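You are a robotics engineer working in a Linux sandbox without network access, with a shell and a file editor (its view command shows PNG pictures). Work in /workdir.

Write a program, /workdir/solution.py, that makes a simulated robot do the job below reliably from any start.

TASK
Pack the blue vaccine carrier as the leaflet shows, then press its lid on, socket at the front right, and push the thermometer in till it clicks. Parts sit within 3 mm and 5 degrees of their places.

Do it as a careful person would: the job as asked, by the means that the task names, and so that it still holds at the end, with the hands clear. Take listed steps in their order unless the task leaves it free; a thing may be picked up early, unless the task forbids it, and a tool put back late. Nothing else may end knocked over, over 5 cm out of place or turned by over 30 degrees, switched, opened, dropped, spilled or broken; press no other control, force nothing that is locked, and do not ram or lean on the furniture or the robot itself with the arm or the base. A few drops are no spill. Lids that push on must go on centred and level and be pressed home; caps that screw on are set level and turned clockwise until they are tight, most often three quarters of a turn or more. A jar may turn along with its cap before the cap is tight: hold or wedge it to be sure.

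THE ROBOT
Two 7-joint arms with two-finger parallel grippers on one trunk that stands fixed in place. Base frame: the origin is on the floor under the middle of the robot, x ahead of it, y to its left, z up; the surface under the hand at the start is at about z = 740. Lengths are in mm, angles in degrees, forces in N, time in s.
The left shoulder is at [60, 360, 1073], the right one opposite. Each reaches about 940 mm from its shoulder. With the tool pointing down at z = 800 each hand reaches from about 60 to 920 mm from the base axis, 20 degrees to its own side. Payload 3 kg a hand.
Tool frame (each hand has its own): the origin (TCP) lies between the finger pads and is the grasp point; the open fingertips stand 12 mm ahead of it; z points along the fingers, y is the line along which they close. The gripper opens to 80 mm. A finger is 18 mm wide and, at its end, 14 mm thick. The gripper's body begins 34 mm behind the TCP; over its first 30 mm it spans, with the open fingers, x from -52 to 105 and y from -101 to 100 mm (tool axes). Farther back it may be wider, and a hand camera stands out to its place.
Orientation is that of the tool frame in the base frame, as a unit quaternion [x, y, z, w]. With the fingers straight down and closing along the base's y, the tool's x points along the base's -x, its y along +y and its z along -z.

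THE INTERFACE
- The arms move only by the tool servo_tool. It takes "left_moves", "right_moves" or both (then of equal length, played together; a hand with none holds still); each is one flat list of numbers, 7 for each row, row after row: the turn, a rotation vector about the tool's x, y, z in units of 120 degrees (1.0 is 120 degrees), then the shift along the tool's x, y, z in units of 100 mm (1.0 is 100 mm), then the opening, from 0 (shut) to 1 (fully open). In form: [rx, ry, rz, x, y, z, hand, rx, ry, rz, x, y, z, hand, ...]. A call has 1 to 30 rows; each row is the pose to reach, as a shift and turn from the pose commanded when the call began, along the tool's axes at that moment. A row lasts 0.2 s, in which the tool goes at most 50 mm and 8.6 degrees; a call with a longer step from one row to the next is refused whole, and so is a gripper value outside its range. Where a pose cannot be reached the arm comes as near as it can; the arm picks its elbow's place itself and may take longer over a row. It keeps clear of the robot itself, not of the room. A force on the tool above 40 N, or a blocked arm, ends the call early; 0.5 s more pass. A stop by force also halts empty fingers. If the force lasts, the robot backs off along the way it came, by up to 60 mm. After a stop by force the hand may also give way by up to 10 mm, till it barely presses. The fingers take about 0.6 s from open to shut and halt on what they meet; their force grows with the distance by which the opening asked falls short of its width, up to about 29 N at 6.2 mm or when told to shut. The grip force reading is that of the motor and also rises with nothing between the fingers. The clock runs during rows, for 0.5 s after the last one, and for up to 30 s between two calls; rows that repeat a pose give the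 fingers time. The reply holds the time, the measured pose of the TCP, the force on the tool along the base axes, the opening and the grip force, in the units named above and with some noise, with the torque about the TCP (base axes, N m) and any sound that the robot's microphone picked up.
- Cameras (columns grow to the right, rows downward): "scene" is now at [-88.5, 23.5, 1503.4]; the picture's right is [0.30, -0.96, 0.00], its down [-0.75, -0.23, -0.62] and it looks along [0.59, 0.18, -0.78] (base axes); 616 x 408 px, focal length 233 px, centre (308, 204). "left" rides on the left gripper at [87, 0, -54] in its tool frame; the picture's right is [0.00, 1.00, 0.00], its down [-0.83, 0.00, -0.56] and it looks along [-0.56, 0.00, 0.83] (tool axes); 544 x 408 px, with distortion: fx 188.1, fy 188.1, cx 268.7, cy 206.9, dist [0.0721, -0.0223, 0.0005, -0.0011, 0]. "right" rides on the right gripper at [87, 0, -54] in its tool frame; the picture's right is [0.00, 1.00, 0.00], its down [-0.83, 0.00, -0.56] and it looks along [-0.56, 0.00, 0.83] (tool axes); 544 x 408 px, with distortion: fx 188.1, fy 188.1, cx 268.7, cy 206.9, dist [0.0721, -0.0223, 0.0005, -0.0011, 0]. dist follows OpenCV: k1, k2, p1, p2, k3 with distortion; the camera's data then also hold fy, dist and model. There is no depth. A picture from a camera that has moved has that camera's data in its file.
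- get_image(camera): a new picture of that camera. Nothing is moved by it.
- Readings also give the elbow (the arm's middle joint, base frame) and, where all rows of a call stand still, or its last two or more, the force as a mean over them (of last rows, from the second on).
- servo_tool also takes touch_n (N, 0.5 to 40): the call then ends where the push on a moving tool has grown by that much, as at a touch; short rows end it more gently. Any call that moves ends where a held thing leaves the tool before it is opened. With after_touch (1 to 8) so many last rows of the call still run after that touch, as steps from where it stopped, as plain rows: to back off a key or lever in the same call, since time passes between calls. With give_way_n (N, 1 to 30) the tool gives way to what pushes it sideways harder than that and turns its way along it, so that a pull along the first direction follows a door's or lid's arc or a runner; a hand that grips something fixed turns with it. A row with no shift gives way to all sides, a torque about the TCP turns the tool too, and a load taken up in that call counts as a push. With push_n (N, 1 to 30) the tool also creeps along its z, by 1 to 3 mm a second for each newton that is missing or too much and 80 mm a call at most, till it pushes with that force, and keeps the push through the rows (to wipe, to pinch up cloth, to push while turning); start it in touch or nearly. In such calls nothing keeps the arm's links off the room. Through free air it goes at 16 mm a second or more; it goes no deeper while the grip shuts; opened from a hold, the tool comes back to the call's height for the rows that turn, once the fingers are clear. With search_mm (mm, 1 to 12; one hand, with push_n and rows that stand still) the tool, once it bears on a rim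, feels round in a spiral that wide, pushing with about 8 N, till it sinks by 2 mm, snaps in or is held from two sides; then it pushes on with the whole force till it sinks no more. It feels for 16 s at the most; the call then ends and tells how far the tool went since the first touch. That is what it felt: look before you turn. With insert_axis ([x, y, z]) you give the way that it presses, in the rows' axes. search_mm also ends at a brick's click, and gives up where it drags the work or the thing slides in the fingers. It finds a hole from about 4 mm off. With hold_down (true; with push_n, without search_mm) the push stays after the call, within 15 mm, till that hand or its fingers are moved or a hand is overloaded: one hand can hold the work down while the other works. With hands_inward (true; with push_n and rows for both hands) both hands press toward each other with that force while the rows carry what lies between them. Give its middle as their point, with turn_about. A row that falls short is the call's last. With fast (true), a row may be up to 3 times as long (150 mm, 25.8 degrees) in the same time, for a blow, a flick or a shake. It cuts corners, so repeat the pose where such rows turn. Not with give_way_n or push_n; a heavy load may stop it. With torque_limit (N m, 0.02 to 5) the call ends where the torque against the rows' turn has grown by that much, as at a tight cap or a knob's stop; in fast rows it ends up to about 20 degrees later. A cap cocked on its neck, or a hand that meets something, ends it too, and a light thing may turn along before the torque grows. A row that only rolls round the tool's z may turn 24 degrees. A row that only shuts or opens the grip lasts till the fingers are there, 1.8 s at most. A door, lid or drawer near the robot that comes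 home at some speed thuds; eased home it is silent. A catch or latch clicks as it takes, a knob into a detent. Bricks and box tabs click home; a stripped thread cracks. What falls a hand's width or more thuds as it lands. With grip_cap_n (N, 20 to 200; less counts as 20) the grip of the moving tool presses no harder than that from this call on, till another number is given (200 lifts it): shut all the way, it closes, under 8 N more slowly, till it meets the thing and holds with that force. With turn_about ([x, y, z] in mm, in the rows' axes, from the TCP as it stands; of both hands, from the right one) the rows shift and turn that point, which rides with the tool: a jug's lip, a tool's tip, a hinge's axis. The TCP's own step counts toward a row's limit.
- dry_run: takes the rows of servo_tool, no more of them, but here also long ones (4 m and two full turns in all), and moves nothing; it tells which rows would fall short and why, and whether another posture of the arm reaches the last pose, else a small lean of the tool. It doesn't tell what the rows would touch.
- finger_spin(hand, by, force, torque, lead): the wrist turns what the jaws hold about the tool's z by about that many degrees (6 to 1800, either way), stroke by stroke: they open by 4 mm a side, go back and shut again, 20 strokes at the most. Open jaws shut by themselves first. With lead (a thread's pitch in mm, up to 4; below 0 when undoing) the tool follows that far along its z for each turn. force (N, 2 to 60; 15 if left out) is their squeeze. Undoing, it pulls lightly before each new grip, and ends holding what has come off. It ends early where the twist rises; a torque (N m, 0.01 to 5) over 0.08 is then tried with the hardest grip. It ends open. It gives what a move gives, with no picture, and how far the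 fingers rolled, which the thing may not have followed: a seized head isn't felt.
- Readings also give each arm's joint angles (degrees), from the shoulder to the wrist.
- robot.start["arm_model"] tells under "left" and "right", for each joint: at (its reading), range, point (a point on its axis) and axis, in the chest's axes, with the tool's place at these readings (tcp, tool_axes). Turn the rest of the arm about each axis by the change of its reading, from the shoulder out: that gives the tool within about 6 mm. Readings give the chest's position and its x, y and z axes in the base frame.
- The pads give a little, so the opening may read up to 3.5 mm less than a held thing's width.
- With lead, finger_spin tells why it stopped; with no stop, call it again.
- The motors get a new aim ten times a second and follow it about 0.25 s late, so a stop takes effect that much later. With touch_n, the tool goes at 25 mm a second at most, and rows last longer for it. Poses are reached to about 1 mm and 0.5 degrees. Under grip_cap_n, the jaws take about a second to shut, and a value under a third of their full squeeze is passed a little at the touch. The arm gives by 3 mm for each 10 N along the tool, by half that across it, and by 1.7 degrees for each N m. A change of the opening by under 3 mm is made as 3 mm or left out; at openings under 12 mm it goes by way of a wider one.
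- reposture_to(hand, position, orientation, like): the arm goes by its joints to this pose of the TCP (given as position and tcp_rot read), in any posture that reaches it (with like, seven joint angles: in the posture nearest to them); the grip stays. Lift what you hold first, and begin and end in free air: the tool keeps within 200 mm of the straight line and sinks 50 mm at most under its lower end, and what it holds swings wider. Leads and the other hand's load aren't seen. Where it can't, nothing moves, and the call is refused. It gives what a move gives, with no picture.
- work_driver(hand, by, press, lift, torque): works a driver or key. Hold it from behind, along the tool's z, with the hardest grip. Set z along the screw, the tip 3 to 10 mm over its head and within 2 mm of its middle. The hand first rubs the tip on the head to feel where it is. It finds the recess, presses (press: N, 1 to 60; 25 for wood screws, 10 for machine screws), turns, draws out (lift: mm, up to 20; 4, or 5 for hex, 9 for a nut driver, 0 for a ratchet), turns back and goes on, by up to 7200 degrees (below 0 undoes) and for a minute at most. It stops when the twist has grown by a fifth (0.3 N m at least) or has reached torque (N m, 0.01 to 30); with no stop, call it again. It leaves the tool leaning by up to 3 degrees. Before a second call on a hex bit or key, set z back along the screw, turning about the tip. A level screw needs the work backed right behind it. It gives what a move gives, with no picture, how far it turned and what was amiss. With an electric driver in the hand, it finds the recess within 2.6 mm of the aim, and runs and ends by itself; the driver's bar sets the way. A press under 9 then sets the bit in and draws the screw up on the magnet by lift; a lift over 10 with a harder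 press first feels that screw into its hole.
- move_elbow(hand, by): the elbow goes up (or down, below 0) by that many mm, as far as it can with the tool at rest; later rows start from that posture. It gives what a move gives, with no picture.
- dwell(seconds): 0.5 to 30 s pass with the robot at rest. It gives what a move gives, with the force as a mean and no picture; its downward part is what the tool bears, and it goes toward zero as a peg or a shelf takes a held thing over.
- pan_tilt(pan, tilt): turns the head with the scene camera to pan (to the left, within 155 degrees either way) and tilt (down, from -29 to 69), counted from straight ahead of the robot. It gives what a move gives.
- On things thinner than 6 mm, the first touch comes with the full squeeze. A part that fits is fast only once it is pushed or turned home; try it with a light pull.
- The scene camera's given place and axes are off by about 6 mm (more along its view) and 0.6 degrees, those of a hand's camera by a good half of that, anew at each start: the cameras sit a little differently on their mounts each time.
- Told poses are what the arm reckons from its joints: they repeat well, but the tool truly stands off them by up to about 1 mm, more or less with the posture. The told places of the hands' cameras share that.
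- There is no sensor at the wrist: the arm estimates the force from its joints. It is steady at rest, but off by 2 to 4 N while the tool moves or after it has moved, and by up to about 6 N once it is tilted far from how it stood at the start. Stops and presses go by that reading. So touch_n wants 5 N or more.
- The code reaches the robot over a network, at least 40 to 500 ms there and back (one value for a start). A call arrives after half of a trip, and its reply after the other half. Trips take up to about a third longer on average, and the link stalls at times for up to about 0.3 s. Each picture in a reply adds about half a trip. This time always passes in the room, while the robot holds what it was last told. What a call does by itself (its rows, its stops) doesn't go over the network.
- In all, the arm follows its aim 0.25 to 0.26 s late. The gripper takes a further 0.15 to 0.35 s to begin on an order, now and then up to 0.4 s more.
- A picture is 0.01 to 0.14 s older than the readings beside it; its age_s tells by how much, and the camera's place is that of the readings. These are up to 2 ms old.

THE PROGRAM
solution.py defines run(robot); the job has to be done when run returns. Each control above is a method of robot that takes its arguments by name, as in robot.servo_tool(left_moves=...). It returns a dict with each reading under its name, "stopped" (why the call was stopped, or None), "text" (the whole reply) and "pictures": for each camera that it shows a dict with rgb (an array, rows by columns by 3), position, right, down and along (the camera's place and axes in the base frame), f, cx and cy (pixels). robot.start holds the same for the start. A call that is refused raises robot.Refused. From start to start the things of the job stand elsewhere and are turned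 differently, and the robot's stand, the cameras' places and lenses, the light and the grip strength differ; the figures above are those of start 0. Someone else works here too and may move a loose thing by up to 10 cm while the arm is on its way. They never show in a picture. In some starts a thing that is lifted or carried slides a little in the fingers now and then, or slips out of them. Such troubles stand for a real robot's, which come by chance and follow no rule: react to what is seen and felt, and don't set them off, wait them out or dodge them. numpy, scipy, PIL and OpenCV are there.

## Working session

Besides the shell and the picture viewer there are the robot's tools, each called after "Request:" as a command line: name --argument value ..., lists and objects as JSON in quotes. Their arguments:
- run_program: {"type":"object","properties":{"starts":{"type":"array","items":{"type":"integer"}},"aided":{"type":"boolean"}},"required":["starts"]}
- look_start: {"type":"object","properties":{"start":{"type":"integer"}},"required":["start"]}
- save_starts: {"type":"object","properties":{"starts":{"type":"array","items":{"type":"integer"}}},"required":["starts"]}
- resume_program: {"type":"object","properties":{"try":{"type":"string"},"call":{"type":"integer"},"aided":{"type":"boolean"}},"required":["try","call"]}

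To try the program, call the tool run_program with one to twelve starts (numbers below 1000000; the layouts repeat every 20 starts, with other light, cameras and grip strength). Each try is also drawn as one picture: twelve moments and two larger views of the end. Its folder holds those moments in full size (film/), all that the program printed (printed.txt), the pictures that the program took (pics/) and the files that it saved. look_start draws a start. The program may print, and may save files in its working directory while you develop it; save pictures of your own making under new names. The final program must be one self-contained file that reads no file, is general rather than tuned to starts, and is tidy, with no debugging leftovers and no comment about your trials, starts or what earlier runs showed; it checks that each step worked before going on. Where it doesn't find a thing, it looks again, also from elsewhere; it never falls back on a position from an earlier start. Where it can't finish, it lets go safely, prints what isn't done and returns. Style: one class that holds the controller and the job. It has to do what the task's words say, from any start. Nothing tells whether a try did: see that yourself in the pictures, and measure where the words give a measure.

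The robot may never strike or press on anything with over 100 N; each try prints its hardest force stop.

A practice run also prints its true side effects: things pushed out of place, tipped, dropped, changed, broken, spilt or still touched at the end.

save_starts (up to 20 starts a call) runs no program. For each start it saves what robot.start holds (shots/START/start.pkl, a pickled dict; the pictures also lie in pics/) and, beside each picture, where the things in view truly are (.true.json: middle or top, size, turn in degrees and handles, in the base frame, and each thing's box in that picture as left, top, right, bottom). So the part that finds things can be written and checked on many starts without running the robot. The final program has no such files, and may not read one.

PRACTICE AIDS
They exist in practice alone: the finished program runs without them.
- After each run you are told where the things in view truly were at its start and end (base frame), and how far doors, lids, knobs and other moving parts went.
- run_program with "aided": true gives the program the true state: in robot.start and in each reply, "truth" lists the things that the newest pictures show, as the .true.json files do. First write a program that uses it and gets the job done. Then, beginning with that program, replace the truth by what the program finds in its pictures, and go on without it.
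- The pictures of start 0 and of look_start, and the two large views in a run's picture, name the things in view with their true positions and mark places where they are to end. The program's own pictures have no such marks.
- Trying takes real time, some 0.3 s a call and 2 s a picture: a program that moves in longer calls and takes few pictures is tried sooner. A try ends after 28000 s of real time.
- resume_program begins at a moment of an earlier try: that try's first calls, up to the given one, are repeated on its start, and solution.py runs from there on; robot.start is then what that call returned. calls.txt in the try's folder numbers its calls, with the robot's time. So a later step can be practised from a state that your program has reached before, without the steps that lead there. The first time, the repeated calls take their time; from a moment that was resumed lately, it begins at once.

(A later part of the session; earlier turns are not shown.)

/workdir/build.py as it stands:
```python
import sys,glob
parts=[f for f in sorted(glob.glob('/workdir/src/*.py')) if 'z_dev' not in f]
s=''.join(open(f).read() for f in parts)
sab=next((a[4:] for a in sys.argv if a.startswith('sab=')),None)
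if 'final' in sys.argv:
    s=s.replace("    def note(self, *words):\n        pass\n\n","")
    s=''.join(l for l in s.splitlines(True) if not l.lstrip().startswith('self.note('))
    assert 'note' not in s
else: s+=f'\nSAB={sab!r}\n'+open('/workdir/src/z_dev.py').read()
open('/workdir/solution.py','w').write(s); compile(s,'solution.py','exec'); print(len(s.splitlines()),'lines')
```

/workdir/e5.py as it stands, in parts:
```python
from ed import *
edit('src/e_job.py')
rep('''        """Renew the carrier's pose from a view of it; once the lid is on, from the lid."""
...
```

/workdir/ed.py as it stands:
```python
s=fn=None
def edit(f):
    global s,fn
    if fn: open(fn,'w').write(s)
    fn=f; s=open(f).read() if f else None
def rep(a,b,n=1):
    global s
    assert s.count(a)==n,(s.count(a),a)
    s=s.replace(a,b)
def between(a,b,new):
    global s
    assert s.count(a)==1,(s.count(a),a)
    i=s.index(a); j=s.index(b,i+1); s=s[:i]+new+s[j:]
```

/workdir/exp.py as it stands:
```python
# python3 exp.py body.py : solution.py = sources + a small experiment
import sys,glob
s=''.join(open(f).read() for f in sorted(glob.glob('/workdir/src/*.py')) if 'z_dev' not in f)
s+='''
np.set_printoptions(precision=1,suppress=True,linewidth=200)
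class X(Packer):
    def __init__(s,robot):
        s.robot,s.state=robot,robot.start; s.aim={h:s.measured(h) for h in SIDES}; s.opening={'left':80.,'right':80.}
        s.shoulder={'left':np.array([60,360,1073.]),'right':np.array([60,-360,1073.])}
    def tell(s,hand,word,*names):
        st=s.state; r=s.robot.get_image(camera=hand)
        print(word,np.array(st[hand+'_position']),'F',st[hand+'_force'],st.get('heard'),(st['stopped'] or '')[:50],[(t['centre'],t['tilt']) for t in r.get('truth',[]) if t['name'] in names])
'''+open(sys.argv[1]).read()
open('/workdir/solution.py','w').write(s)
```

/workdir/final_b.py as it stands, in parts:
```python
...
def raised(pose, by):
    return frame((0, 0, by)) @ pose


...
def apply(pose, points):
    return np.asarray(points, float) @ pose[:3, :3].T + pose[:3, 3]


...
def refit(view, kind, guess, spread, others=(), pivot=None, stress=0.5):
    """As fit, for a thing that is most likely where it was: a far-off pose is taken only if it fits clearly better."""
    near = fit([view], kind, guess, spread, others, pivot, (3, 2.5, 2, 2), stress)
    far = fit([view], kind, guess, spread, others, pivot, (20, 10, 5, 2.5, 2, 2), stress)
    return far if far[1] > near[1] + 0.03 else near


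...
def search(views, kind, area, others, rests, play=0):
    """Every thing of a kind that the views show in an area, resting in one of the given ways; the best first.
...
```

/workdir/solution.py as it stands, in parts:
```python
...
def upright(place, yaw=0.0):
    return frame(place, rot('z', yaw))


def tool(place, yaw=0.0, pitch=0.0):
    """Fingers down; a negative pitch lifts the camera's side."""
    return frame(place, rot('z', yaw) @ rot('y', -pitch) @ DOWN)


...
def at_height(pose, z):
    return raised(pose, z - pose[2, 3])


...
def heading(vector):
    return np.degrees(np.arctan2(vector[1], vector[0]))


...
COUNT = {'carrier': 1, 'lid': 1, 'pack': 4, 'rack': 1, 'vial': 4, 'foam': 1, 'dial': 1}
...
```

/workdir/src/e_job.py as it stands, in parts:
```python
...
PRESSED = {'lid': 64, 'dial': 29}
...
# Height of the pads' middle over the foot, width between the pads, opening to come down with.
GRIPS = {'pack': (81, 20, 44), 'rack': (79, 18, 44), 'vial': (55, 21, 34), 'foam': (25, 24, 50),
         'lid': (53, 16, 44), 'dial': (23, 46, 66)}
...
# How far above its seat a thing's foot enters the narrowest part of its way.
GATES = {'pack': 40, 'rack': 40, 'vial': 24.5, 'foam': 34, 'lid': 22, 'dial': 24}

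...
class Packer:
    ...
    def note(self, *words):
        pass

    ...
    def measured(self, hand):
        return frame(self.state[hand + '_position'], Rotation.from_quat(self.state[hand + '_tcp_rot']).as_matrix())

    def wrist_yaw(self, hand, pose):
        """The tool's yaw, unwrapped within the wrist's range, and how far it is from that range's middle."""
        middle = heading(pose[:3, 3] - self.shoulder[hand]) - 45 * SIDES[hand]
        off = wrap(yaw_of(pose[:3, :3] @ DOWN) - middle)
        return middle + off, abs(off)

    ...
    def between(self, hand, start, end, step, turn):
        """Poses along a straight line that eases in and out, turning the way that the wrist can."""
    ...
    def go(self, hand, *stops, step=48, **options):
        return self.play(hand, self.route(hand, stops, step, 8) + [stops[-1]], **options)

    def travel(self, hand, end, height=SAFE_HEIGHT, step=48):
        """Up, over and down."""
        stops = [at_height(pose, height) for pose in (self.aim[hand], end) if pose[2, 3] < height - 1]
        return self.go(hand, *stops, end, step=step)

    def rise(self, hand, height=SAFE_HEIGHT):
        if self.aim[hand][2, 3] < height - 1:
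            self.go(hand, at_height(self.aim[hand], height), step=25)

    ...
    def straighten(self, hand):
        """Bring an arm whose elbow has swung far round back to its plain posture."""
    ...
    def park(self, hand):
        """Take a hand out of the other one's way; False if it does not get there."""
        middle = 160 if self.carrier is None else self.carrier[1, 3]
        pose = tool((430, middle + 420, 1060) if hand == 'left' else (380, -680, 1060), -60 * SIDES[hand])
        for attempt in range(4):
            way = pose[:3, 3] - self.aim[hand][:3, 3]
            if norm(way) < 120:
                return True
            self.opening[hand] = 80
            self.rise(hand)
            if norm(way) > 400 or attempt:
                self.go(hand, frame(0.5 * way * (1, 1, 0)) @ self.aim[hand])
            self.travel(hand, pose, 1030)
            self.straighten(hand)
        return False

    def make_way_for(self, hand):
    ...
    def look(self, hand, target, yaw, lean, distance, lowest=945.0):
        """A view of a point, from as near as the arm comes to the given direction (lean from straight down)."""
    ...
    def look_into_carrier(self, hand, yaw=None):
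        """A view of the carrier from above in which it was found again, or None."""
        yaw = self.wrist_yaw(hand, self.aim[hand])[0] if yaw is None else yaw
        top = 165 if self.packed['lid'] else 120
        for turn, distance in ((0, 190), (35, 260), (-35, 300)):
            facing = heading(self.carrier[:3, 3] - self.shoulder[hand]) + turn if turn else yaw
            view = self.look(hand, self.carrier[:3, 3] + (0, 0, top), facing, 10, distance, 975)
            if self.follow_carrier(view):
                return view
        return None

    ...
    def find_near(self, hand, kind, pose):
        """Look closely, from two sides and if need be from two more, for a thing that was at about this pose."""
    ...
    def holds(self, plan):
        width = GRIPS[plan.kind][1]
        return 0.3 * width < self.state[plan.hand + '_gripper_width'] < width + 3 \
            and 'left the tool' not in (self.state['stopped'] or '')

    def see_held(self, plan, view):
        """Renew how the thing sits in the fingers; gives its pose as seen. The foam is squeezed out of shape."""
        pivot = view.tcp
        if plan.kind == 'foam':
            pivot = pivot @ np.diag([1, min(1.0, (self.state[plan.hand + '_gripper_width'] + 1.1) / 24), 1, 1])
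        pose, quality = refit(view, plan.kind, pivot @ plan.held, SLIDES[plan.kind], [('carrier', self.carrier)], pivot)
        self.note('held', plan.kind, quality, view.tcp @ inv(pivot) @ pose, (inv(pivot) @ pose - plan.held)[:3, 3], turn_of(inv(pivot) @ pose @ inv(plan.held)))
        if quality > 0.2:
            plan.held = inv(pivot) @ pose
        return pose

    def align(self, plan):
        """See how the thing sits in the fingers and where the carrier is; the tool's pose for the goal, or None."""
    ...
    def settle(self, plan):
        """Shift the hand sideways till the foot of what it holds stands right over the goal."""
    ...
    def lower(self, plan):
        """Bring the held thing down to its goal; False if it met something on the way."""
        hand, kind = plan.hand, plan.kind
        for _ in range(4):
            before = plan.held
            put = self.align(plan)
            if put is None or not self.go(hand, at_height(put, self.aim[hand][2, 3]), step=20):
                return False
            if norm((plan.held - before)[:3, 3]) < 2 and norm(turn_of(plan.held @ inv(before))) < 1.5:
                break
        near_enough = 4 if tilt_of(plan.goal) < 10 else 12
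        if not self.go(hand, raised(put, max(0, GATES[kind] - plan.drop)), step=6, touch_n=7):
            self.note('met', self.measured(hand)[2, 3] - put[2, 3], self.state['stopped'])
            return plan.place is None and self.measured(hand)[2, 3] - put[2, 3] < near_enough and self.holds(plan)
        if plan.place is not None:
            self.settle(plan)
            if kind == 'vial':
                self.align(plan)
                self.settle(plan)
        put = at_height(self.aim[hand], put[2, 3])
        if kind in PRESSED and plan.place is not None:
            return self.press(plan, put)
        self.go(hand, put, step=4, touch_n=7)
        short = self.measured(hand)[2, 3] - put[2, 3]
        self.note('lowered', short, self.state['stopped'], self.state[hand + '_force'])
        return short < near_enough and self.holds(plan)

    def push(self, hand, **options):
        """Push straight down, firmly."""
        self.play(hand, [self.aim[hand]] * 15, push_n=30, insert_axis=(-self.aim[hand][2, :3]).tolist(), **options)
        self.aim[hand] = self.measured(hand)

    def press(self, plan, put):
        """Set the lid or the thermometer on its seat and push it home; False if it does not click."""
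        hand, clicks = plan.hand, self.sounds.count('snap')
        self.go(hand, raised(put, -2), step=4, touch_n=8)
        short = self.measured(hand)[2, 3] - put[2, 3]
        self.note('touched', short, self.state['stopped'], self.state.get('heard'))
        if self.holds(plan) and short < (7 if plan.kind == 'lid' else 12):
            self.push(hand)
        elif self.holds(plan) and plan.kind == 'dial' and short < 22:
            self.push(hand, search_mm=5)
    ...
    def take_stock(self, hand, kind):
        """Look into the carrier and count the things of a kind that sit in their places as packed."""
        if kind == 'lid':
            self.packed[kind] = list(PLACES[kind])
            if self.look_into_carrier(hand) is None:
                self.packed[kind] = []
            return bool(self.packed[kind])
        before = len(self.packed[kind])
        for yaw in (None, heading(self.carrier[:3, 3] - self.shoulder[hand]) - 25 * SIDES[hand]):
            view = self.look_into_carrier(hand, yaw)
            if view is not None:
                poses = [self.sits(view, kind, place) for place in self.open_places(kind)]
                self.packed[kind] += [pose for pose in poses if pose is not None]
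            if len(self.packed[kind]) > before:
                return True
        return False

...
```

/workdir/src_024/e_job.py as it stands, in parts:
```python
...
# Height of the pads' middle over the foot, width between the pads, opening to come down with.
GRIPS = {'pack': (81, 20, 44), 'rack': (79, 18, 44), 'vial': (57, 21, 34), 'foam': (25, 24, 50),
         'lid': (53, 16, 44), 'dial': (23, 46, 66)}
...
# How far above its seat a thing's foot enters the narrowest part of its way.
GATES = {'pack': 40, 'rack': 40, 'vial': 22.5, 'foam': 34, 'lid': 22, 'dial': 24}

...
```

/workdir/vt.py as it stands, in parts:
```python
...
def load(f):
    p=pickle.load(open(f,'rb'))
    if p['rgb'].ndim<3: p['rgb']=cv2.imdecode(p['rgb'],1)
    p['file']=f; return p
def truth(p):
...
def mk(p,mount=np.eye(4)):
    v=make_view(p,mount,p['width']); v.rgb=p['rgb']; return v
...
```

```bash
cd /workdir && sed -n 1,290p src/c_vision.py | grep -n "def \|^[A-Z_]* =" ; sed -n '/^def refit/,/^def /p' src/c_vision.py; cat t_vheld.py | head -30; cat vt.py | head -40
```

```text
3:CAMERA = frame((87, 0, -54), np.array([[0, 1, 0], [-0.8269, 0, -0.5624], [-0.5624, 0, 0.8269]]).T)
4:FINGER_SHAPES = [block(-9.5, 9.5, -1, 14, -8, 13),
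6:CHANNELS = {'light': (1 / 3, 1 / 3, 1 / 3), 'blue': (-1, 0, 1), 'red': (1, -1, 0), 'yellow': (0.5, 0.5, -1)}
8:STRIDE = 0.5           # pixels between the samples across an edge
9:FAINT = 0.06           # the contrast at which an edge is half believed
10:SWELL = 0.6            # pixels by which blur may grow or shrink an outline
11:STIFF = 1.5            # weight of the expected pose against the edges
12:CLEAR = 0.42           # the fit at which a thing counts as found
15:FACETS = np.array([rot('z', angle)[:, 0] for angle in range(0, 360, 30)] + [(0, 0, 1), (0, 0, -1)])
16:EXTENTS = {kind: np.array([(solid @ FACETS.T).max(0) for solid in solids]) for kind, solids in SOLIDS.items()}
17:ZENITH = (0, 0, 1e6)
20:def make_view(picture, mount, width):
38:def to_pixels(view, points):
48:def project(view, points):
52:def sample(image, pixels, order=cv2.INTER_LINEAR):
56:def hidden(eye, points, kind, pose, margin):
66:def trace(view, kind, pose, others):
97:def edge_profiles(view, kind, pixels, normals, numbers, reach):
114:def measure(views, kind, pose, pivot, others, reach):
134:def best_guess(edges, spread):
152:def nearest_edges(edges):
162:def best_step(edges, mean, spread):
175:def fit(views, kind, guess, spread, others=(), pivot=None, reaches=(14, 6, 2.5, 2), stress=0.5):
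198:def calibrate(views, carrier):
214:def refit(view, kind, guess, spread, others=(), pivot=None, stress=0.5):
221:def anchor(kind):
226:def likely_spots(view, kind, area, floor, others):
256:def search(views, kind, area, others, rests, play=0):
282:def distinct(kind, found):
def refit(view, kind, guess, spread, others=(), pivot=None, stress=0.5):
    """As fit, for a thing that is most likely where it was: a far-off pose is taken only if it fits clearly better."""
    near = fit([view], kind, guess, spread, others, pivot, (3, 2.5, 2, 2), stress)
    far = fit([view], kind, guess, spread, others, pivot, (20, 10, 5, 2.5, 2, 2), stress)
    return far if far[1] > near[1] + 0.03 else near


def anchor(kind):
from vt import *
from multiprocessing import Pool
PRI=[(0.7,0.4,0.5,0.4,0.8,0),(0.7,0.4,2,0.4,0.8,0),(0.4,0.3,2,0.3,0.5,0),(0.5,0.3,1.2,0.3,0.5,0),(0.7,0.3,2,0.3,0.3,0),(0.3,0.3,0.5,0.3,0.3,0)]
def one(d):
    out=[]; fs=sorted(glob.glob(d+'/p*_vial_*.pkl')); first=None
    for f in fs:
        if not f.endswith('align.pkl'): first=None; continue
        p=load(f); v=mk(p,p['mount']); pl=p['plan']
        if pl['place'] is None: continue
        ts=truth(p); vi=[t for t in ts if t[0]=='vial']; rk=[t for t in ts if t[0]=='rack']
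        if not vi or not rk: continue
        c0=apply(p['tcp']@pl['held'],(0,0,27)); t=min(vi,key=lambda t:norm(t[2]['centre']-c0))
        if norm(t[2]['centre']-c0)>8 or t[2]['tilt']>3: continue
        if first is None: first=[pl['held']]*len(PRI); k=0
        else: k+=1
        R=p['tcp'][:3,:3]; res=[]
        rack,q=fit([v],'rack',at_height(p['carrier'],740)@upright((0,0,19.5)),(1,1,0,0,0,1),[x for x in p['things'] if x[0]!='rack']+[('vial',p['tcp']@pl['held'])],reaches=(4,2.5,2,2),stress=0)
        er=(rack[:3,3]-rk[0][2]['centre'])*(1,1,0)
        for i,pr in enumerate(PRI):
            pose,q=refit(v,'vial',p['tcp']@first[i],pr,[('carrier',p['carrier'])],p['tcp']); first[i]=inv(p['tcp'])@pose
            res.append((apply(pose,(0,0,27))-t[2]['centre']-er)@R)
        slid=(t[2]['centre']-p['tcp'][:3,3])@R[:,2]-31
        out.append((f,k,slid,np.array(res),er@R))
    return out
if __name__=='__main__':
    ds=[d for r in ('010','011','014','019','021') for d in glob.glob(f'runs/{r}_*') if not d.endswith('t70')]
    o=sum(Pool(6).map(one,ds),[]); pickle.dump(o,open('vheld.pkl','wb'))
    for name,sel in (('first',[x for x in o if x[1]==0 and x[2]<1.6]),('last',[x for x in o if x[1]>0 and x[2]<1.6]),('slid',[x for x in o if x[1]>0 and x[2]>=1.6])):
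        a=np.array([x[3] for x in sel]); print(name,len(a))
        for i,pr in enumerate(PRI): print('  ',pr,'mean',a[:,i].mean(0),'sd',a[:,i].std(0),'max',np.hypot(*a[:,i,:2].T).max().round(2))
# offline test helpers
import glob,pickle,os,time,sys
for f in ('a_geometry','b_models','c_vision'): exec(open(f'/workdir/src/{f}.py').read())
np.set_printoptions(precision=2,suppress=True,linewidth=170)
NAMES={'insulated carrier':'carrier','ice pack':'pack','vial rack':'rack','vaccine vial':'vial','foam pad':'foam','carrier lid':'lid','dial thermometer':'dial'}
def load(f):
    p=pickle.load(open(f,'rb'))
    if p['rgb'].ndim<3: p['rgb']=cv2.imdecode(p['rgb'],1)
    p['file']=f; return p
def truth(p):
    out=[]
    for t in p['truth']:
        if t['name'] in NAMES:
            k=NAMES[t['name']]; c=np.array(t['centre']); T=upright(c-[0,0,t['size'][2]/2],t['yaw']+90)
            if k=='carrier': T[2,3]=740
            elif t['tilt']<3: T[2,3]=t['foot_top_z'][0]
            out.append((k,T,t))
    return out
def mk(p,mount=np.eye(4)):
    v=make_view(p,mount,p['width']); v.rgb=p['rgb']; return v
def draw(v,items,sc=3,r=None,others=(),mask=False):
    im=v.rgb[:,:,::-1].astype(np.float32)
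    if r is not None:
        k,T=items[0]; u=project(v,apply(T,np.concatenate([o[0] for o in OUTLINES[k]]).mean(0))).astype(int); x0,y0=np.clip(u-r,0,(544-2*r,408-2*r)); im=im[y0:y0+2*r,x0:x0+2*r]
    else: x0=y0=0
    im=(255*(im/np.percentile(im,99.5)).clip(0,1)**0.75).astype(np.uint8); im=cv2.resize(im,None,fx=sc,fy=sc,interpolation=cv2.INTER_CUBIC)
    cols=[(0,0,255),(0,255,0),(0,255,255),(255,0,255),(255,255,0),(0,128,255)]
    for k,T in items:
        P,n,num=trace(v,k,T,others)
        for u,i in zip(project(v,apply(T,P)),num): cv2.circle(im,tuple(int(round(x)) for x in ((u-(x0,y0)+.5)*sc-.5)),1,cols[i%6],-1)
    if mask:
        c,_=cv2.findContours(v.free,cv2.RETR_LIST,cv2.CHAIN_APPROX_SIMPLE); cv2.polylines(im,[((a-(x0,y0))*sc).astype(np.int32) for a in c],True,(255,255,255),1)
    return np.ascontiguousarray(im[::-1,::-1])
def tile(ims,cols,out='/workdir/pics/m.png'):
    h=max(i.shape[0] for i in ims);w=max(i.shape[1] for i in ims)
    W=np.zeros((h*((len(ims)+cols-1)//cols),w*cols,3),np.uint8)
    for k,i in enumerate(ims): W[h*(k//cols):h*(k//cols)+i.shape[0],w*(k%cols):w*(k%cols)+i.shape[1]]=i
    cv2.imwrite(out,W)
RUNS=[f'runs/007_start{s}' for s in (0,2,3,4,5,6)]
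def mounts(): return pickle.load(open('/workdir/mounts.pkl','rb'))
```

```bash
cd /workdir && cat > t_slid.py <<'EOF'
from vt import *
from multiprocessing import Pool
SLIDES = {'pack': (1.5, 0.5, 2, 1, 1.5, 4), 'rack': (1.5, 0.5, 2, 1, 2, 4), 'vial': (0.7, 0.3, 2, 0.3, 0.5, 0),
          'foam': (0.7, 0, 1, 0, 0.5, 0), 'lid': (1.5, 0.4, 1.5, 0.5, 1, 0.7), 'dial': (1.2, 0.3, 1.2, 1, 2, 0)}
def one(f):
    p=load(f); pl=p['plan']; k=pl['kind']
    if k=='foam': return None
    v=mk(p,p['mount']); ts=[t for t in truth(p) if t[0]==k]
    if not ts: return None
    out=[]
    for sl in (0,7):
        pose,q=refit(v,k,raised(p['tcp']@pl['held'],-sl),SLIDES[k],[('carrier',p['carrier'])],p['tcp'])
        c=apply(pose,(0,0,ts[0][2]['size'][2]/2)); t=min(ts,key=lambda t:norm(t[2]['centre']-c)); out+= [q,c-t[2]['centre']]
    return f,k,*out
if __name__=='__main__':
    fs=[f for r in ('019','021','023','028') for f in glob.glob(f'runs/{r}_*/p*_align.pkl')]
    R=[r for r in Pool(6).map(one,sorted(fs)) if r]; print(len(R))
    for f,k,qa,ea,qb,eb in R:
        if qb>qa+0.04 or qa<0.25: print(f[5:-4],round(qa,2),ea,round(qb,2),eb)
EOF
time python3 t_slid.py
```

```text
831
019_start31/p017_pack_align 0.52 [0.33 0.33 1.48] 0.59 [ 1.59 -0.37  0.13]
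019_start32/p070_dial_align 0.66 [-1.11  0.16 -0.18] 0.78 [ 3.01 -0.01 -2.95]
019_start34/p071_dial_align 0.45 [-1.63 -0.33  1.33] 0.58 [ 1.99 -0.85 -1.72]
019_start39/p020_pack_align 0.32 [ 0.34 -0.64  0.39] 0.39 [ 2.01 -0.02 -1.53]
019_start39/p037_rack_align 0.58 [-0.07  0.16  0.91] 0.66 [ 0.68  0.09 -0.58]
021_start62/p054_vial_align 0.64 [-0.53  1.91  0.2 ] 0.69 [-0.56  2.37 -0.19]
021_start64/p071_dial_align 0.51 [-1.51 -0.5   1.37] 0.57 [ 2.37 -0.62 -1.63]
021_start70/p024_pack_align 0.46 [ 0.15 -0.87  0.15] 0.51 [ 0.15 -1.38 -0.31]
021_start70/p120_vial_align 0.24 [ 4.09 -0.98  0.31] 0.04 [ 3.88 -0.62 -7.11]
021_start70/p131_vial_align 0.23 [3.65 0.01 0.7 ] 0.07 [ 3.65  0.27 -6.47]
021_start70/p150_vial_align 0.18 [ 4.   -0.27 -0.16] 0.03 [ 3.72 -0.53 -7.64]
021_start70/p151_vial_align 0.21 [ 4.79 -0.02  0.85] 0.07 [ 4.79  0.1  -6.17]
023_start79/p071_dial_align 0.41 [ 0.46 -0.33  0.91] 0.56 [ 2.92 -1.38 -1.96]
023_start81/p034_rack_align 0.61 [0.2  0.42 0.67] 0.65 [0.45 0.43 0.31]
023_start81/p063_vial_align 0.56 [-0.53  0.56  1.13] 0.66 [ 0.84  0.45 -0.09]
023_start83/p050_vial_align 0.56 [0.2  0.07 0.2 ] 0.6 [ 0.17 -0.52 -0.34]
028_start115/p025_pack_align 0.16 [-0.1   3.1   9.09] 0.54 [-0.1   0.45  1.23]
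028_start115/p026_pack_align 0.19 [0.09 2.72 9.09] 0.57 [ 0.04 -0.14  0.68]
028_start115/p027_pack_align 0.18 [-0.51  2.04  8.16] 0.57 [-0.5  -0.48  0.55]
028_start115/p028_pack_align 0.15 [0.05 1.92 7.54] 0.6 [ 0.22 -0.44  1.03]
028_start115/p082_vial_align 0.47 [0.2  0.29 0.58] 0.51 [ 0.88  0.34 -0.47]
028_start85/p016_pack_align 0.44 [1.41 0.26 0.46] 0.48 [ 2.15  0.33 -0.25]
028_start91/p076_dial_align 0.53 [-0.95  0.12 -0.4 ] 0.72 [-0.37  2.31 -1.89]
028_start94/p024_pack_align 0.35 [ 0.4  -0.63 -0.68] 0.4 [ 1.09 -0.8  -1.42]
real	0m29.529s
user	0m56.162s
sys	0m2.226s
```

```bash
cd /workdir && cat > _e.py <<'EOF'
from ed import *
edit('src/e_job.py')
rep("'vial': (55, 21, 34)","'vial': (57, 21, 34)")
rep("'vial': 24.5, 'foam': 34","'vial': 22.5, 'foam': 34")
rep("""        for attempt in range(4):
            way = pose[:3, 3] - self.aim[hand][:3, 3]
""","""        for attempt in range(7):
            way = pose[:3, 3] - self.aim[hand][:3, 3]
""")
rep("""            self.rise(hand)
            if norm(way) > 400 or attempt:
""","""            self.rise(hand)
            if attempt % 2:
                bearing = heading(self.aim[hand][:3, 3] - self.shoulder[hand])
                self.travel(hand, tool((*apply(upright(self.shoulder[hand], bearing), (500, 0, 0))[:2], 1060), bearing))
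                self.straighten(hand)
            elif norm(way) > 400 or attempt:
""")
rep("""        \"\"\"Take a hand out of the other one's way; False if it does not get there.\"\"\"
""","""        \"\"\"Take a hand out of the other one's way, stretching the arm out first if it sticks; False if that fails.\"\"\"
""")
between("""        \"\"\"A view of the carrier from above in which it was found again, or None.\"\"\"
""","""            view = self.look(hand, self.carrier[:3, 3] + (0, 0, top)""","""        \"\"\"A view of the carrier from above in which it was found again, or None.

        A view from the far side would bring the wrist too near the shoulder.
        \"\"\"
        bearing = heading(self.carrier[:3, 3] - self.shoulder[hand])
        yaw = self.wrist_yaw(hand, self.aim[hand])[0] if yaw is None else yaw
        top = 165 if self.packed['lid'] else 120
        for turn, distance in ((np.clip(yaw - bearing, -120, 120), 190), (35, 260), (-35, 300)):
""")
rep("(0, 0, top), facing, 10, distance, 975)","(0, 0, top), bearing + turn, 10, distance, 975)")
rep("""        pose, quality = refit(view, plan.kind, pivot @ plan.held, SLIDES[plan.kind], [('carrier', self.carrier)], pivot)
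""","""        guess, others = pivot @ plan.held, [('carrier', self.carrier)]
        pose, quality = refit(view, plan.kind, guess, SLIDES[plan.kind], others, pivot)
        if quality < 0.25:
            slid = refit(view, plan.kind, raised(guess, -7), SLIDES[plan.kind], others, pivot)
            pose, quality = slid if slid[1] > 0.4 else (pose, quality)
""")
rep("""            self.look_into_carrier(hand)
            self.find_near(hand, kind, left_at)
""","""            self.look_into_carrier(hand)
            self.find_near(hand, kind, left_at)
            if kind not in PRESSED and len(self.loose[kind]) + len(self.packed[kind]) < COUNT[kind]:
                self.take_stock(hand, kind)
""")
edit(None)
EOF
python3 _e.py && rm _e.py && python3 build.py final && awk 'length>120' solution.py; sed -n '/def park/,/def make_way_for/p' src/e_job.py
sed -e "s/V=\[.*/V=[('C',57,(24,))]*4/" e_cup.py > e_cup2.py; python3 exp.py e_cup2.py
```

```text
1255 lines
    def park(self, hand):
        """Take a hand out of the other one's way, stretching the arm out first if it sticks; False if that fails."""
        middle = 160 if self.carrier is None else self.carrier[1, 3]
        pose = tool((430, middle + 420, 1060) if hand == 'left' else (380, -680, 1060), -60 * SIDES[hand])
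        for attempt in range(7):
            way = pose[:3, 3] - self.aim[hand][:3, 3]
            if norm(way) < 120:
                return True
            self.opening[hand] = 80
            self.rise(hand)
            if attempt % 2:
                bearing = heading(self.aim[hand][:3, 3] - self.shoulder[hand])
                self.travel(hand, tool((*apply(upright(self.shoulder[hand], bearing), (500, 0, 0))[:2], 1060), bearing))
                self.straighten(hand)
            elif norm(way) > 400 or attempt:
                self.go(hand, frame(0.5 * way * (1, 1, 0)) @ self.aim[hand])
            self.travel(hand, pose, 1030)
            self.straighten(hand)
        return False

    def make_way_for(self, hand):
```

Request:
run_program --starts '[85,87,92,88]' --aided true

```text
start 85: the program ran to its end; ended at 115 s after 73 calls; force stops 0; side effects: none; picture: runs/030_start85/film.png
truly, at the start (base frame, mm): insulated carrier middle [619.0, 57.0, 808.0], turned -90.0 degrees; ice pack middle [423.0, 425.0, 787.0], turned -84.0 degrees; ice pack middle [437.0, 286.0, 787.0], turned -84.0 degrees; ice pack middle [540.0, 239.0, 787.0], turned -179.0 degrees; ice pack middle [663.0, 261.0, 787.0], turned 6.0 degrees; vial rack middle [482.0, -162.0, 785.0], turned -85.0 degrees; vaccine vial middle [527.0, -250.0, 771.0], turned 120.0 degrees; vaccine vial middle [609.0, -337.0, 771.0], turned 30.0 degrees; vaccine vial middle [474.0, -242.0, 771.0], turned 7.0 degrees; vaccine vial middle [545.0, -296.0, 771.0], turned 77.0 degrees; foam pad middle [642.0, -183.0, 760.0], turned -85.0 degrees; carrier lid middle [593.0, 403.0, 776.0], turned -84.0 degrees; dial thermometer middle [678.0, -335.0, 760.0], turned -85.0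 degrees; vial tray middle [584.0, -238.0, 750.0], turned -85.0 degrees; ice pack tray middle [552.0, 363.0, 746.0], turned -84.0 degrees
truly, at the end (base frame, mm): insulated carrier middle [619.0, 57.0, 808.0], turned -90.0 degrees; ice pack middle [423.0, 425.0, 787.0], turned -84.0 degrees; ice pack middle [437.0, 286.0, 787.0], turned -84.0 degrees; ice pack middle [540.0, 239.0, 787.0], turned -179.0 degrees; ice pack middle [663.0, 261.0, 787.0], turned 6.0 degrees; vial rack middle [482.0, -161.0, 785.0], turned -85.0 degrees; vaccine vial middle [527.0, -250.0, 771.0], turned 120.0 degrees; vaccine vial middle [609.0, -337.0, 771.0], turned 30.0 degrees; vaccine vial middle [457.0, -197.0, 786.0], turned 11.0 degrees; vaccine vial middle [545.0, -296.0, 771.0], turned 77.0 degrees; foam pad middle [642.0, -183.0, 760.0], turned -85.0 degrees; carrier lid middle [593.0, 403.0, 776.0], turned -84.0 degrees; dial thermometer middle [678.0, -335.0, 760.0], turned -85.0 degrees; vial tray middle [584.0, -238.0, 750.0], turned -85.0 degrees; ice pack tray middle [552.0, 363.0, 746.0], turned -84.0 degrees
rack 0.44007454233721266
stuck 2

start 87: the program ran to its end; ended at 213 s after 140 calls; force stops 0; side effects: none; picture: runs/030_start87/film.png
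truly, at the start (base frame, mm): insulated carrier middle [632.0, 190.0, 808.0], turned -90.0 degrees; ice pack middle [471.0, 595.0, 787.0], turned -87.0 degrees; ice pack middle [479.0, 455.0, 787.0], turned -87.0 degrees; ice pack middle [576.0, 413.0, 787.0], turned 3.0 degrees; ice pack middle [703.0, 420.0, 787.0], turned 3.0 degrees; vial rack middle [521.0, -29.0, 785.0], turned 176.0 degrees; vaccine vial middle [579.0, -162.0, 771.0], turned -149.0 degrees; vaccine vial middle [464.0, -162.0, 771.0], turned 63.0 degrees; vaccine vial middle [516.0, -127.0, 771.0], turned -17.0 degrees; vaccine vial middle [501.0, -219.0, 771.0], turned 157.0 degrees; foam pad middle [683.0, -44.0, 760.0], turned -87.0 degrees; carrier lid middle [640.0, 566.0, 776.0], turned -87.0 degrees; dial thermometer middle [673.0, -173.0, 758.0], turned 15.0 degrees; ice pack tray middle [597.0, 527.0, 746.0], turned -87.0 degrees; vial tray middle [608.0, -90.0, 750.0], turned -90.0 degrees
truly, at the end (base frame, mm): insulated carrier middle [632.0, 190.0, 808.0], turned -90.0 degrees; ice pack middle [471.0, 595.0, 787.0], turned -87.0 degrees; ice pack middle [479.0, 455.0, 787.0], turned -87.0 degrees; ice pack middle [576.0, 413.0, 787.0], turned 3.0 degrees; ice pack middle [703.0, 420.0, 787.0], turned 3.0 degrees; vial rack middle [520.0, -26.0, 785.0], turned 174.0 degrees; vaccine vial middle [482.0, -43.0, 784.0], turned -126.0 degrees; vaccine vial middle [464.0, -162.0, 771.0], turned 63.0 degrees; vaccine vial middle [516.0, -127.0, 771.0], turned -17.0 degrees; vaccine vial middle [501.0, -219.0, 771.0], turned 157.0 degrees; foam pad middle [683.0, -44.0, 760.0], turned -87.0 degrees; carrier lid middle [640.0, 566.0, 776.0], turned -87.0 degrees; dial thermometer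 middle [673.0, -173.0, 758.0], turned 15.0 degrees; vial tray middle [608.0, -90.0, 750.0], turned -90.0 degrees; ice pack tray middle [597.0, 527.0, 746.0], turned -87.0 degrees
rack 0.47586899537306565
stuck 13

start 92: the program ran to its end; ended at 484 s after 343 calls; force stops 0; side effects: none; picture: runs/030_start92/film.png
truly, at the start (base frame, mm): insulated carrier middle [591.0, 60.0, 808.0], turned -90.0 degrees; ice pack middle [376.0, 422.0, 787.0], turned -81.0 degrees; ice pack middle [398.0, 284.0, 787.0], turned -81.0 degrees; ice pack middle [499.0, 252.0, 787.0], turned 9.0 degrees; ice pack middle [625.0, 272.0, 787.0], turned 9.0 degrees; vial rack middle [400.0, -157.0, 785.0], turned 96.0 degrees; vaccine vial middle [400.0, -249.0, 771.0], turned -179.0 degrees; vaccine vial middle [429.0, -336.0, 771.0], turned -7.0 degrees; vaccine vial middle [536.0, -341.0, 771.0], turned 68.0 degrees; vaccine vial middle [486.0, -314.0, 771.0], turned -99.0 degrees; foam pad middle [568.0, -191.0, 760.0], turned -90.0 degrees; carrier lid middle [547.0, 410.0, 776.0], turned -81.0 degrees; dial thermometer middle [590.0, -347.0, 760.0], turned -90.0 degrees; vial tray middle [506.0, -241.0, 750.0], turned -90.0 degrees
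truly, at the end (base frame, mm): insulated carrier middle [591.0, 60.0, 808.0], turned -90.0 degrees; ice pack middle [376.0, 422.0, 787.0], turned -81.0 degrees; ice pack middle [398.0, 284.0, 787.0], turned -81.0 degrees; ice pack middle [499.0, 252.0, 787.0], turned 9.0 degrees; ice pack middle [625.0, 272.0, 787.0], turned 9.0 degrees; vial rack middle [402.0, -156.0, 785.0], turned 100.0 degrees; vaccine vial middle [400.0, -249.0, 771.0], turned -179.0 degrees; vaccine vial middle [429.0, -336.0, 771.0], turned -7.0 degrees; vaccine vial middle [536.0, -341.0, 771.0], turned 68.0 degrees; vaccine vial middle [394.0, -184.0, 784.0], turned -81.0 degrees; foam pad middle [568.0, -191.0, 760.0], turned -90.0 degrees; carrier lid middle [547.0, 410.0, 776.0], turned -81.0 degrees; dial thermometer middle [590.0, -347.0, 760.0], turned -90.0 degrees; vial tray middle [506.0, -241.0, 750.0], turned -90.0 degrees; ice pack tray middle [508.0, 368.0, 746.0], turned -81.0 degrees
rack 0.48989320032804917
stuck 47

start 88: the program ran to its end; ended at 179 s after 100 calls; force stops 0; side effects: none; picture: runs/030_start88/film.png
truly, at the start (base frame, mm): insulated carrier middle [461.0, 48.0, 808.0], turned -85.0 degrees; ice pack middle [337.0, 425.0, 787.0], turned -89.0 degrees; ice pack middle [339.0, 285.0, 787.0], turned -89.0 degrees; ice pack middle [433.0, 238.0, 787.0], turned 1.0 degrees; ice pack middle [561.0, 240.0, 787.0], turned 1.0 degrees; vial rack middle [367.0, -150.0, 785.0], turned -94.0 degrees; vaccine vial middle [480.0, -353.0, 771.0], turned 59.0 degrees; vaccine vial middle [380.0, -328.0, 771.0], turned 24.0 degrees; vaccine vial middle [426.0, -310.0, 771.0], turned 166.0 degrees; vaccine vial middle [388.0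, -234.0, 771.0], turned 63.0 degrees; foam pad middle [521.0, -197.0, 760.0], turned -94.0 degrees; carrier lid middle [505.0, 388.0, 776.0], turned -89.0 degrees; dial thermometer middle [532.0, -354.0, 760.0], turned -94.0 degrees; vial tray middle [455.0, -242.0, 750.0], turned -94.0 degrees; ice pack tray middle [460.0, 352.0, 746.0], turned -89.0 degrees
truly, at the end (base frame, mm): insulated carrier middle [461.0, 48.0, 808.0], turned -85.0 degrees; ice pack middle [337.0, 425.0, 787.0], turned -89.0 degrees; ice pack middle [339.0, 285.0, 787.0], turned -89.0 degrees; ice pack middle [433.0, 238.0, 787.0], turned 1.0 degrees; ice pack middle [561.0, 240.0, 787.0], turned 1.0 degrees; vial rack middle [369.0, -146.0, 785.0], turned -96.0 degrees; vaccine vial middle [480.0, -353.0, 771.0], turned 59.0 degrees; vaccine vial middle [380.0, -328.0, 771.0], turned 24.0 degrees; vaccine vial middle [344.0, -157.0, 781.0], turned 167.0 degrees; vaccine vial middle [388.0, -234.0, 771.0], turned 63.0 degrees; foam pad middle [521.0, -197.0, 760.0], turned -94.0 degrees; carrier lid middle [505.0, 388.0, 776.0], turned -89.0 degrees; dial thermometer middle [532.0, -354.0, 760.0], turned -94.0 degrees; vial tray middle [455.0, -242.0, 750.0], turned -94.0 degrees; ice pack tray middle [460.0, 352.0, 746.0], turned -89.0 degrees
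rack 0.36034967233468823
stuck 6
```

```bash
cd /workdir && for d in runs/030_*; do echo == $d; awk '{if($1=="#")print; else printf "%s %s %s %s %s | ", $3,$4,$5,$7,($8=="in"?"":$8)}' $d/cup.txt; echo; done
```

```text
== runs/030_start85
2.46 -0.53 18.9 0  | -0.08 0.04 18.5 0  | 0.07 -1.67 18.7 24 WEDGED | # lean [  2.  -6. -36.] pushed to tcp 76.5 True -> 36.45974120043854 24

== runs/030_start87
-0.4 0.64 19.1 0  | -1.44 -0.63 18.31 0  | -1.4 0.04 18.61 0  | -0.08 -1.85 19.0 0  | 1.48 1.05 18.29 0  | -0.12 -0.97 18.6 0  | -0.38 0.55 18.7 0  | -0.1 -0.73 18.9 0  | -1.12 1.13 18.7 0  | -0.15 0.53 18.7 0  | -0.55 -0.23 18.7 0  | -1.27 1.83 18.91 0  | 1.07 -1.55 19.0 0  | -1.68 -0.17 19.91 36 WEDGED | # lean [ 15.   9. -37.] pushed to tcp 76.9 True -> 36.86173144673512 35

== runs/030_start88
1.78 0.04 18.49 0  | 0.19 -1.83 18.6 0  | -0.35 -0.41 18.7 0  | 2.34 -1.7 18.69 0  | 0.41 0.54 18.3 0  | 1.31 0.13 18.69 0  | -0.34 -1.19 19.71 5 WEDGED | # lean [ -0.   2. -46.] pushed to tcp 67.8 False -> 31.662803900222343 78

== runs/030_start92
-0.59 -0.07 18.8 0  | -0.29 0.34 18.0 0  | -0.26 1.01 18.8 0  | 1.32 1.78 18.39 0  | 0.87 0.7 18.8 0  | 0.56 -0.61 18.5 0  | -0.26 -0.05 18.7 0  | 0.94 0.83 17.89 0  | 0.88 -0.61 18.69 0  | -0.07 -1.54 18.2 0  | 1.84 0.57 18.79 0  | 0.74 0.68 18.5 0  | 2.25 -0.39 17.99 0  | 0.81 -1.63 18.4 0  | 1.14 -0.26 18.3 0  | -0.83 1.48 18.0 0  | -0.56 1.39 18.41 0  | 1.16 0.93 18.5 0  | 1.37 -0.17 18.8 0  | 0.44 1.25 18.2 0  | 1.21 -0.43 18.4 0  | 2.21 0.18 18.69 0  | 2.23 0.09 18.69 0  | -0.65 1.83 19.6 0  | 1.36 0.77 18.09 0  | 1.01 0.47 18.0 0  | 0.35 -1.1 18.3 0  | 1.19 -0.08 17.7 0  | 0.11 -0.14 18.1 0  | 0.31 -0.59 18.3 0  | -1.32 -0.34 18.01 0  | 1.27 0.59 17.9 0  | -0.36 1.11 18.9 0  | 0.62 1.36 18.6 0  | 1.63 -0.97 18.39 0  | 1.41 1.29 17.99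 0  | 0.2 1.46 18.7 0  | 0.74 1.61 17.8 0  | 1.18 0.47 18.0 0  | 1.24 0.18 18.4 0  | 1.81 0.12 18.49 0  | -0.04 -0.24 18.2 0  | 0.56 1.11 18.2 0  | 1.57 0.17 18.39 0  | -0.5 -0.23 18.1 0  | 0.34 -1.04 18.8 0  | 1.05 0.04 18.2 0  | 0.57 -1.0 20.0 43 WEDGED | # lean [-13.   1. -36.] pushed to tcp 74.6 True -> 35.56015776117977 43
```

```bash
cd /workdir; python3 - <<'EOF'
import glob,re
import numpy as np
R=[]
for f in sorted(glob.glob('runs/02[34]_*/log.txt')):
    kind=None; low=None
    for l in open(f):
        m=re.search(r'plan (\w+)',l)
        if m: kind=m[1]
        m=re.search(r'lowered (\S+) (.*) \[([^\]]*)\]',l)
        if m and kind=='vial': low=(float(m[1]),float(m[3].split(',')[2]))
        m=re.search(r'RELEASE tool \[([^\]]*)\] z (\S+) tilt (\S+) tcp z (\S+)',l)
        if m: d=np.array(m[1].split(),float); R.append((*low,d[0],d[1],float(m[2]),float(m[3]),float(m[4])))
R=np.array(R); np.set_printoptions(precision=2,suppress=True,linewidth=200)
print(len(R)); print('short',np.sort(R[:,0])); print('Fz',np.sort(R[:,1])); print('off',np.sort(np.hypot(R[:,2],R[:,3]))); print('sd',R[:,2:4].std(0),R[:,2:4].mean(0)); print('z',np.unique(R[:,4],return_counts=True)); print('tcp',np.sort(R[:,6]))
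EOF
```

```text
66
short [-0.4  -0.39 -0.39 -0.38 -0.28 -0.24 -0.2  -0.2  -0.15 -0.13 -0.07 -0.05 -0.05 -0.05 -0.03  0.03  0.07  0.1   0.1   0.11  0.11  0.17  0.19  0.23  0.23  0.23  0.24  0.24  0.26  0.3   0.3   0.33  0.33
  0.33  0.35  0.37  0.39  0.41  0.45  0.45  0.46  0.46  0.48  0.52  0.55  0.57  0.58  0.61  0.69  0.71  0.71  0.71  0.73  0.75  0.76  0.77  0.78  0.83  0.83  0.84  0.89  0.89  0.91  0.92  0.99  1.07]
Fz [-2.6 -1.1 -0.9 -0.8 -0.8 -0.6 -0.5 -0.5 -0.4 -0.3 -0.1 -0.1 -0.1  0.   0.   0.1  0.1  0.2  0.3  0.3  0.3  0.3  0.4  0.5  0.5  0.5  0.5  0.6  0.7  0.7  0.7  0.7  0.8  0.8  0.9  0.9  1.   1.1  1.1
  1.1  1.1  1.2  1.2  1.3  1.4  1.5  1.5  1.5  1.6  1.7  1.7  1.8  1.8  1.8  2.   2.1  2.1  2.2  2.2  2.4  2.4  2.4  2.8  2.9  3.1  3.9]
off [  0.     0.1    0.14   0.14   0.2    0.22   0.22   0.28   0.3    0.32   0.36   0.36   0.36   0.36   0.41   0.42   0.42   0.42   0.42   0.45   0.45   0.45   0.51   0.54   0.57   0.64   0.67   0.67
   0.71   0.71   0.72   0.72   0.73   0.76   0.76   0.76   0.8    0.81   0.85   0.9    0.91   0.91   0.91   0.92   0.92   0.98   0.99   1.     1.     1.     1.     1.02   1.02   1.14   1.17   1.2
   1.32   1.42   1.42   1.46   1.49   1.52   1.57   1.71 329.68 412.22]
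sd [26.12 59.48] [0.49 1.34]
z (array([760., 771., 810., 811.]), array([ 1,  1, 33, 31]))
tcp [833.2 842.3 842.4 842.4 842.5 842.5 842.6 842.6 842.6 842.6 842.6 842.6 842.7 842.7 842.7 842.7 842.7 842.8 842.8 842.9 842.9 842.9 842.9 842.9 842.9 842.9 842.9 842.9 842.9 842.9 842.9 843.  843.
 843.1 843.1 843.1 843.1 843.1 843.2 843.2 843.2 843.2 843.2 843.3 843.3 843.3 843.3 843.3 843.3 843.4 843.4 843.5 843.5 843.5 843.5 843.6 843.7 843.7 843.7 843.8 844.4 844.4 844.6 845.1 846.6 854.2]
```

```bash
cd /workdir && cat > _e.py <<'EOF'
from ed import *
edit('src/e_job.py')
rep("""            self.settle(plan)
            if kind == 'vial':
                self.align(plan)
                self.settle(plan)
        put = at_height(self.aim[hand], put[2, 3])
        if kind in PRESSED and plan.place is not None:
            return self.press(plan, put)
        self.go(hand, put, step=4, touch_n=7)
        short = self.measured(hand)[2, 3] - put[2, 3]
        self.note('lowered', short, self.state['stopped'], self.state[hand + '_force'])
        return short < near_enough and self.holds(plan)
""","""            self.settle(plan)
            if kind in PRESSED:
                return self.press(plan, at_height(self.aim[hand], put[2, 3]))
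            if kind == 'vial':
                return self.enter_cup(plan, put[2, 3]) < near_enough and self.holds(plan)
        return self.descend(hand, put[2, 3]) < near_enough and self.holds(plan)

    def descend(self, hand, height):
        \"\"\"Go gently down to a height; gives by how much the hand stays above it.\"\"\"
        self.go(hand, at_height(self.aim[hand], height), step=4, touch_n=7)
        self.note('lowered', self.measured(hand)[2, 3] - height, self.state['stopped'], self.state[hand + '_force'])
        return self.measured(hand)[2, 3] - height

    def enter_cup(self, plan, height):
        \"\"\"Descend so that a vial's foot is in the cup, which then guides it; if it meets the rim, aim again.\"\"\"
        over = self.aim[plan.hand][2, 3]
        for attempt in range(3):
            if attempt:
                self.go(plan.hand, at_height(self.aim[plan.hand], over))
            self.align(plan)
            self.settle(plan)
            short = self.descend(plan.hand, height)
            if short < 0.95 or not self.holds(plan):
                break
        return short
""")
rep("""            if attempt % 2:
                bearing = heading(self.aim[hand][:3, 3] - self.shoulder[hand])
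                self.travel(hand, tool((*apply(upright(self.shoulder[hand], bearing), (500, 0, 0))[:2], 1060), bearing))
                self.straighten(hand)
""","""            if attempt % 2:
                bearing = heading(self.aim[hand][:3, 3] - self.shoulder[hand])
                self.travel(hand, upright(self.shoulder[hand], bearing) @ tool((500, 0, 0)))
                self.straighten(hand)
""")
edit(None)
EOF
python3 _e.py && rm _e.py && python3 build.py final && awk 'length>120' solution.py; python3 build.py && sed -i 's/yaw - bearing, -120, 120/yaw - bearing, -360, 360/' solution.py
```

```text
1269 lines
1364 lines
```

Request:
run_program --starts '[94,74,54]' --aided true

```text
start 94: the program ran to its end; ended at 606 s after 344 calls; force stops 0; side effects: none; picture: runs/031_start94/film.png
truly, at the start (base frame, mm): insulated carrier middle [518.0, 127.0, 808.0], turned -109.0 degrees; ice pack middle [329.0, 514.0, 787.0], turned -91.0 degrees; ice pack middle [326.0, 375.0, 787.0], turned -91.0 degrees; ice pack middle [420.0, 325.0, 787.0], turned -1.0 degrees; ice pack middle [548.0, 323.0, 787.0], turned -1.0 degrees; vial rack middle [415.0, -142.0, 785.0], turned 11.0 degrees; vaccine vial middle [457.0, -238.0, 771.0], turned -84.0 degrees; vaccine vial middle [493.0, -275.0, 771.0], turned 41.0 degrees; vaccine vial middle [370.0, -235.0, 771.0], turned -75.0 degrees; vaccine vial middle [370.0, -305.0, 771.0], turned 52.0 degrees; foam pad middle [561.0, -152.0, 760.0], turned -84.0 degrees; carrier lid middle [495.0, 473.0, 776.0], turned -91.0 degrees; dial thermometer middle [600.0, -303.0, 760.0], turned -84.0 degrees; vial tray middle [504.0, -208.0, 750.0], turned -84.0 degrees; ice pack tray middle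 [450.0, 437.0, 746.0], turned -91.0 degrees
truly, at the end (base frame, mm): insulated carrier middle [518.0, 128.0, 808.0], turned -109.0 degrees; carrier lid middle [518.0, 128.0, 897.0], turned -109.0 degrees; dial thermometer middle [442.0, 90.0, 915.0], turned -85.0 degrees; ice pack tray middle [450.0, 437.0, 746.0], turned -91.0 degrees
The carrier is packed and shut, and the thermometer is in its socket.
clock 606.3 pictures 78 cpu 18

start 74: the program ran to its end; ended at 604 s after 324 calls; force stops 0; side effects: none; picture: runs/031_start74/film.png
truly, at the start (base frame, mm): insulated carrier middle [518.0, 127.0, 808.0], turned -109.0 degrees; ice pack middle [329.0, 514.0, 787.0], turned -91.0 degrees; ice pack middle [326.0, 375.0, 787.0], turned -91.0 degrees; ice pack middle [420.0, 325.0, 787.0], turned -1.0 degrees; ice pack middle [548.0, 323.0, 787.0], turned -1.0 degrees; vial rack middle [415.0, -142.0, 785.0], turned 11.0 degrees; vaccine vial middle [457.0, -238.0, 771.0], turned -84.0 degrees; vaccine vial middle [493.0, -275.0, 771.0], turned 41.0 degrees; vaccine vial middle [370.0, -235.0, 771.0], turned -75.0 degrees; vaccine vial middle [370.0, -305.0, 771.0], turned 52.0 degrees; foam pad middle [561.0, -152.0, 760.0], turned -84.0 degrees; carrier lid middle [495.0, 473.0, 776.0], turned -91.0 degrees; dial thermometer middle [600.0, -303.0, 760.0], turned -84.0 degrees; vial tray middle [504.0, -208.0, 750.0], turned -84.0 degrees; ice pack tray middle [450.0, 437.0, 746.0], turned -91.0 degrees; vaccine carrier leaflet middle [858.0, 136.0, 873.0], turned -76.0 degrees
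truly, at the end (base frame, mm): insulated carrier middle [518.0, 127.0, 808.0], turned -109.0 degrees; carrier lid middle [518.0, 127.0, 897.0], turned -109.0 degrees; dial thermometer middle [442.0, 90.0, 915.0], turned -83.0 degrees; ice pack tray middle [450.0, 437.0, 746.0], turned -91.0 degrees
The carrier is packed and shut, and the thermometer is in its socket.
clock 604.3 pictures 72 cpu 18

start 54: the program ran to its end; ended at 613 s after 333 calls; force stops 0; side effects: none; picture: runs/031_start54/film.png
truly, at the start (base frame, mm): insulated carrier middle [518.0, 127.0, 808.0], turned -109.0 degrees; ice pack middle [329.0, 514.0, 787.0], turned -91.0 degrees; ice pack middle [326.0, 375.0, 787.0], turned -91.0 degrees; ice pack middle [420.0, 325.0, 787.0], turned -1.0 degrees; ice pack middle [548.0, 323.0, 787.0], turned -1.0 degrees; vial rack middle [415.0, -142.0, 785.0], turned 11.0 degrees; vaccine vial middle [457.0, -238.0, 771.0], turned -84.0 degrees; vaccine vial middle [493.0, -275.0, 771.0], turned 41.0 degrees; vaccine vial middle [370.0, -235.0, 771.0], turned -75.0 degrees; vaccine vial middle [370.0, -305.0, 771.0], turned 52.0 degrees; foam pad middle [561.0, -152.0, 760.0], turned -84.0 degrees; carrier lid middle [495.0, 473.0, 776.0], turned -91.0 degrees; dial thermometer middle [600.0, -303.0, 760.0], turned -84.0 degrees; vaccine carrier leaflet middle [858.0, 136.0, 873.0], turned -76.0 degrees; vial tray middle [504.0, -208.0, 750.0], turned -84.0 degrees
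truly, at the end (base frame, mm): insulated carrier middle [518.0, 127.0, 808.0], turned -108.0 degrees; carrier lid middle [518.0, 127.0, 897.0], turned -108.0 degrees; dial thermometer middle [442.0, 89.0, 915.0], turned -85.0 degrees; ice pack tray middle [450.0, 437.0, 746.0], turned -91.0 degrees
The carrier is packed and shut, and the thermometer is in its socket.
clock 613.3 pictures 71 cpu 17
```

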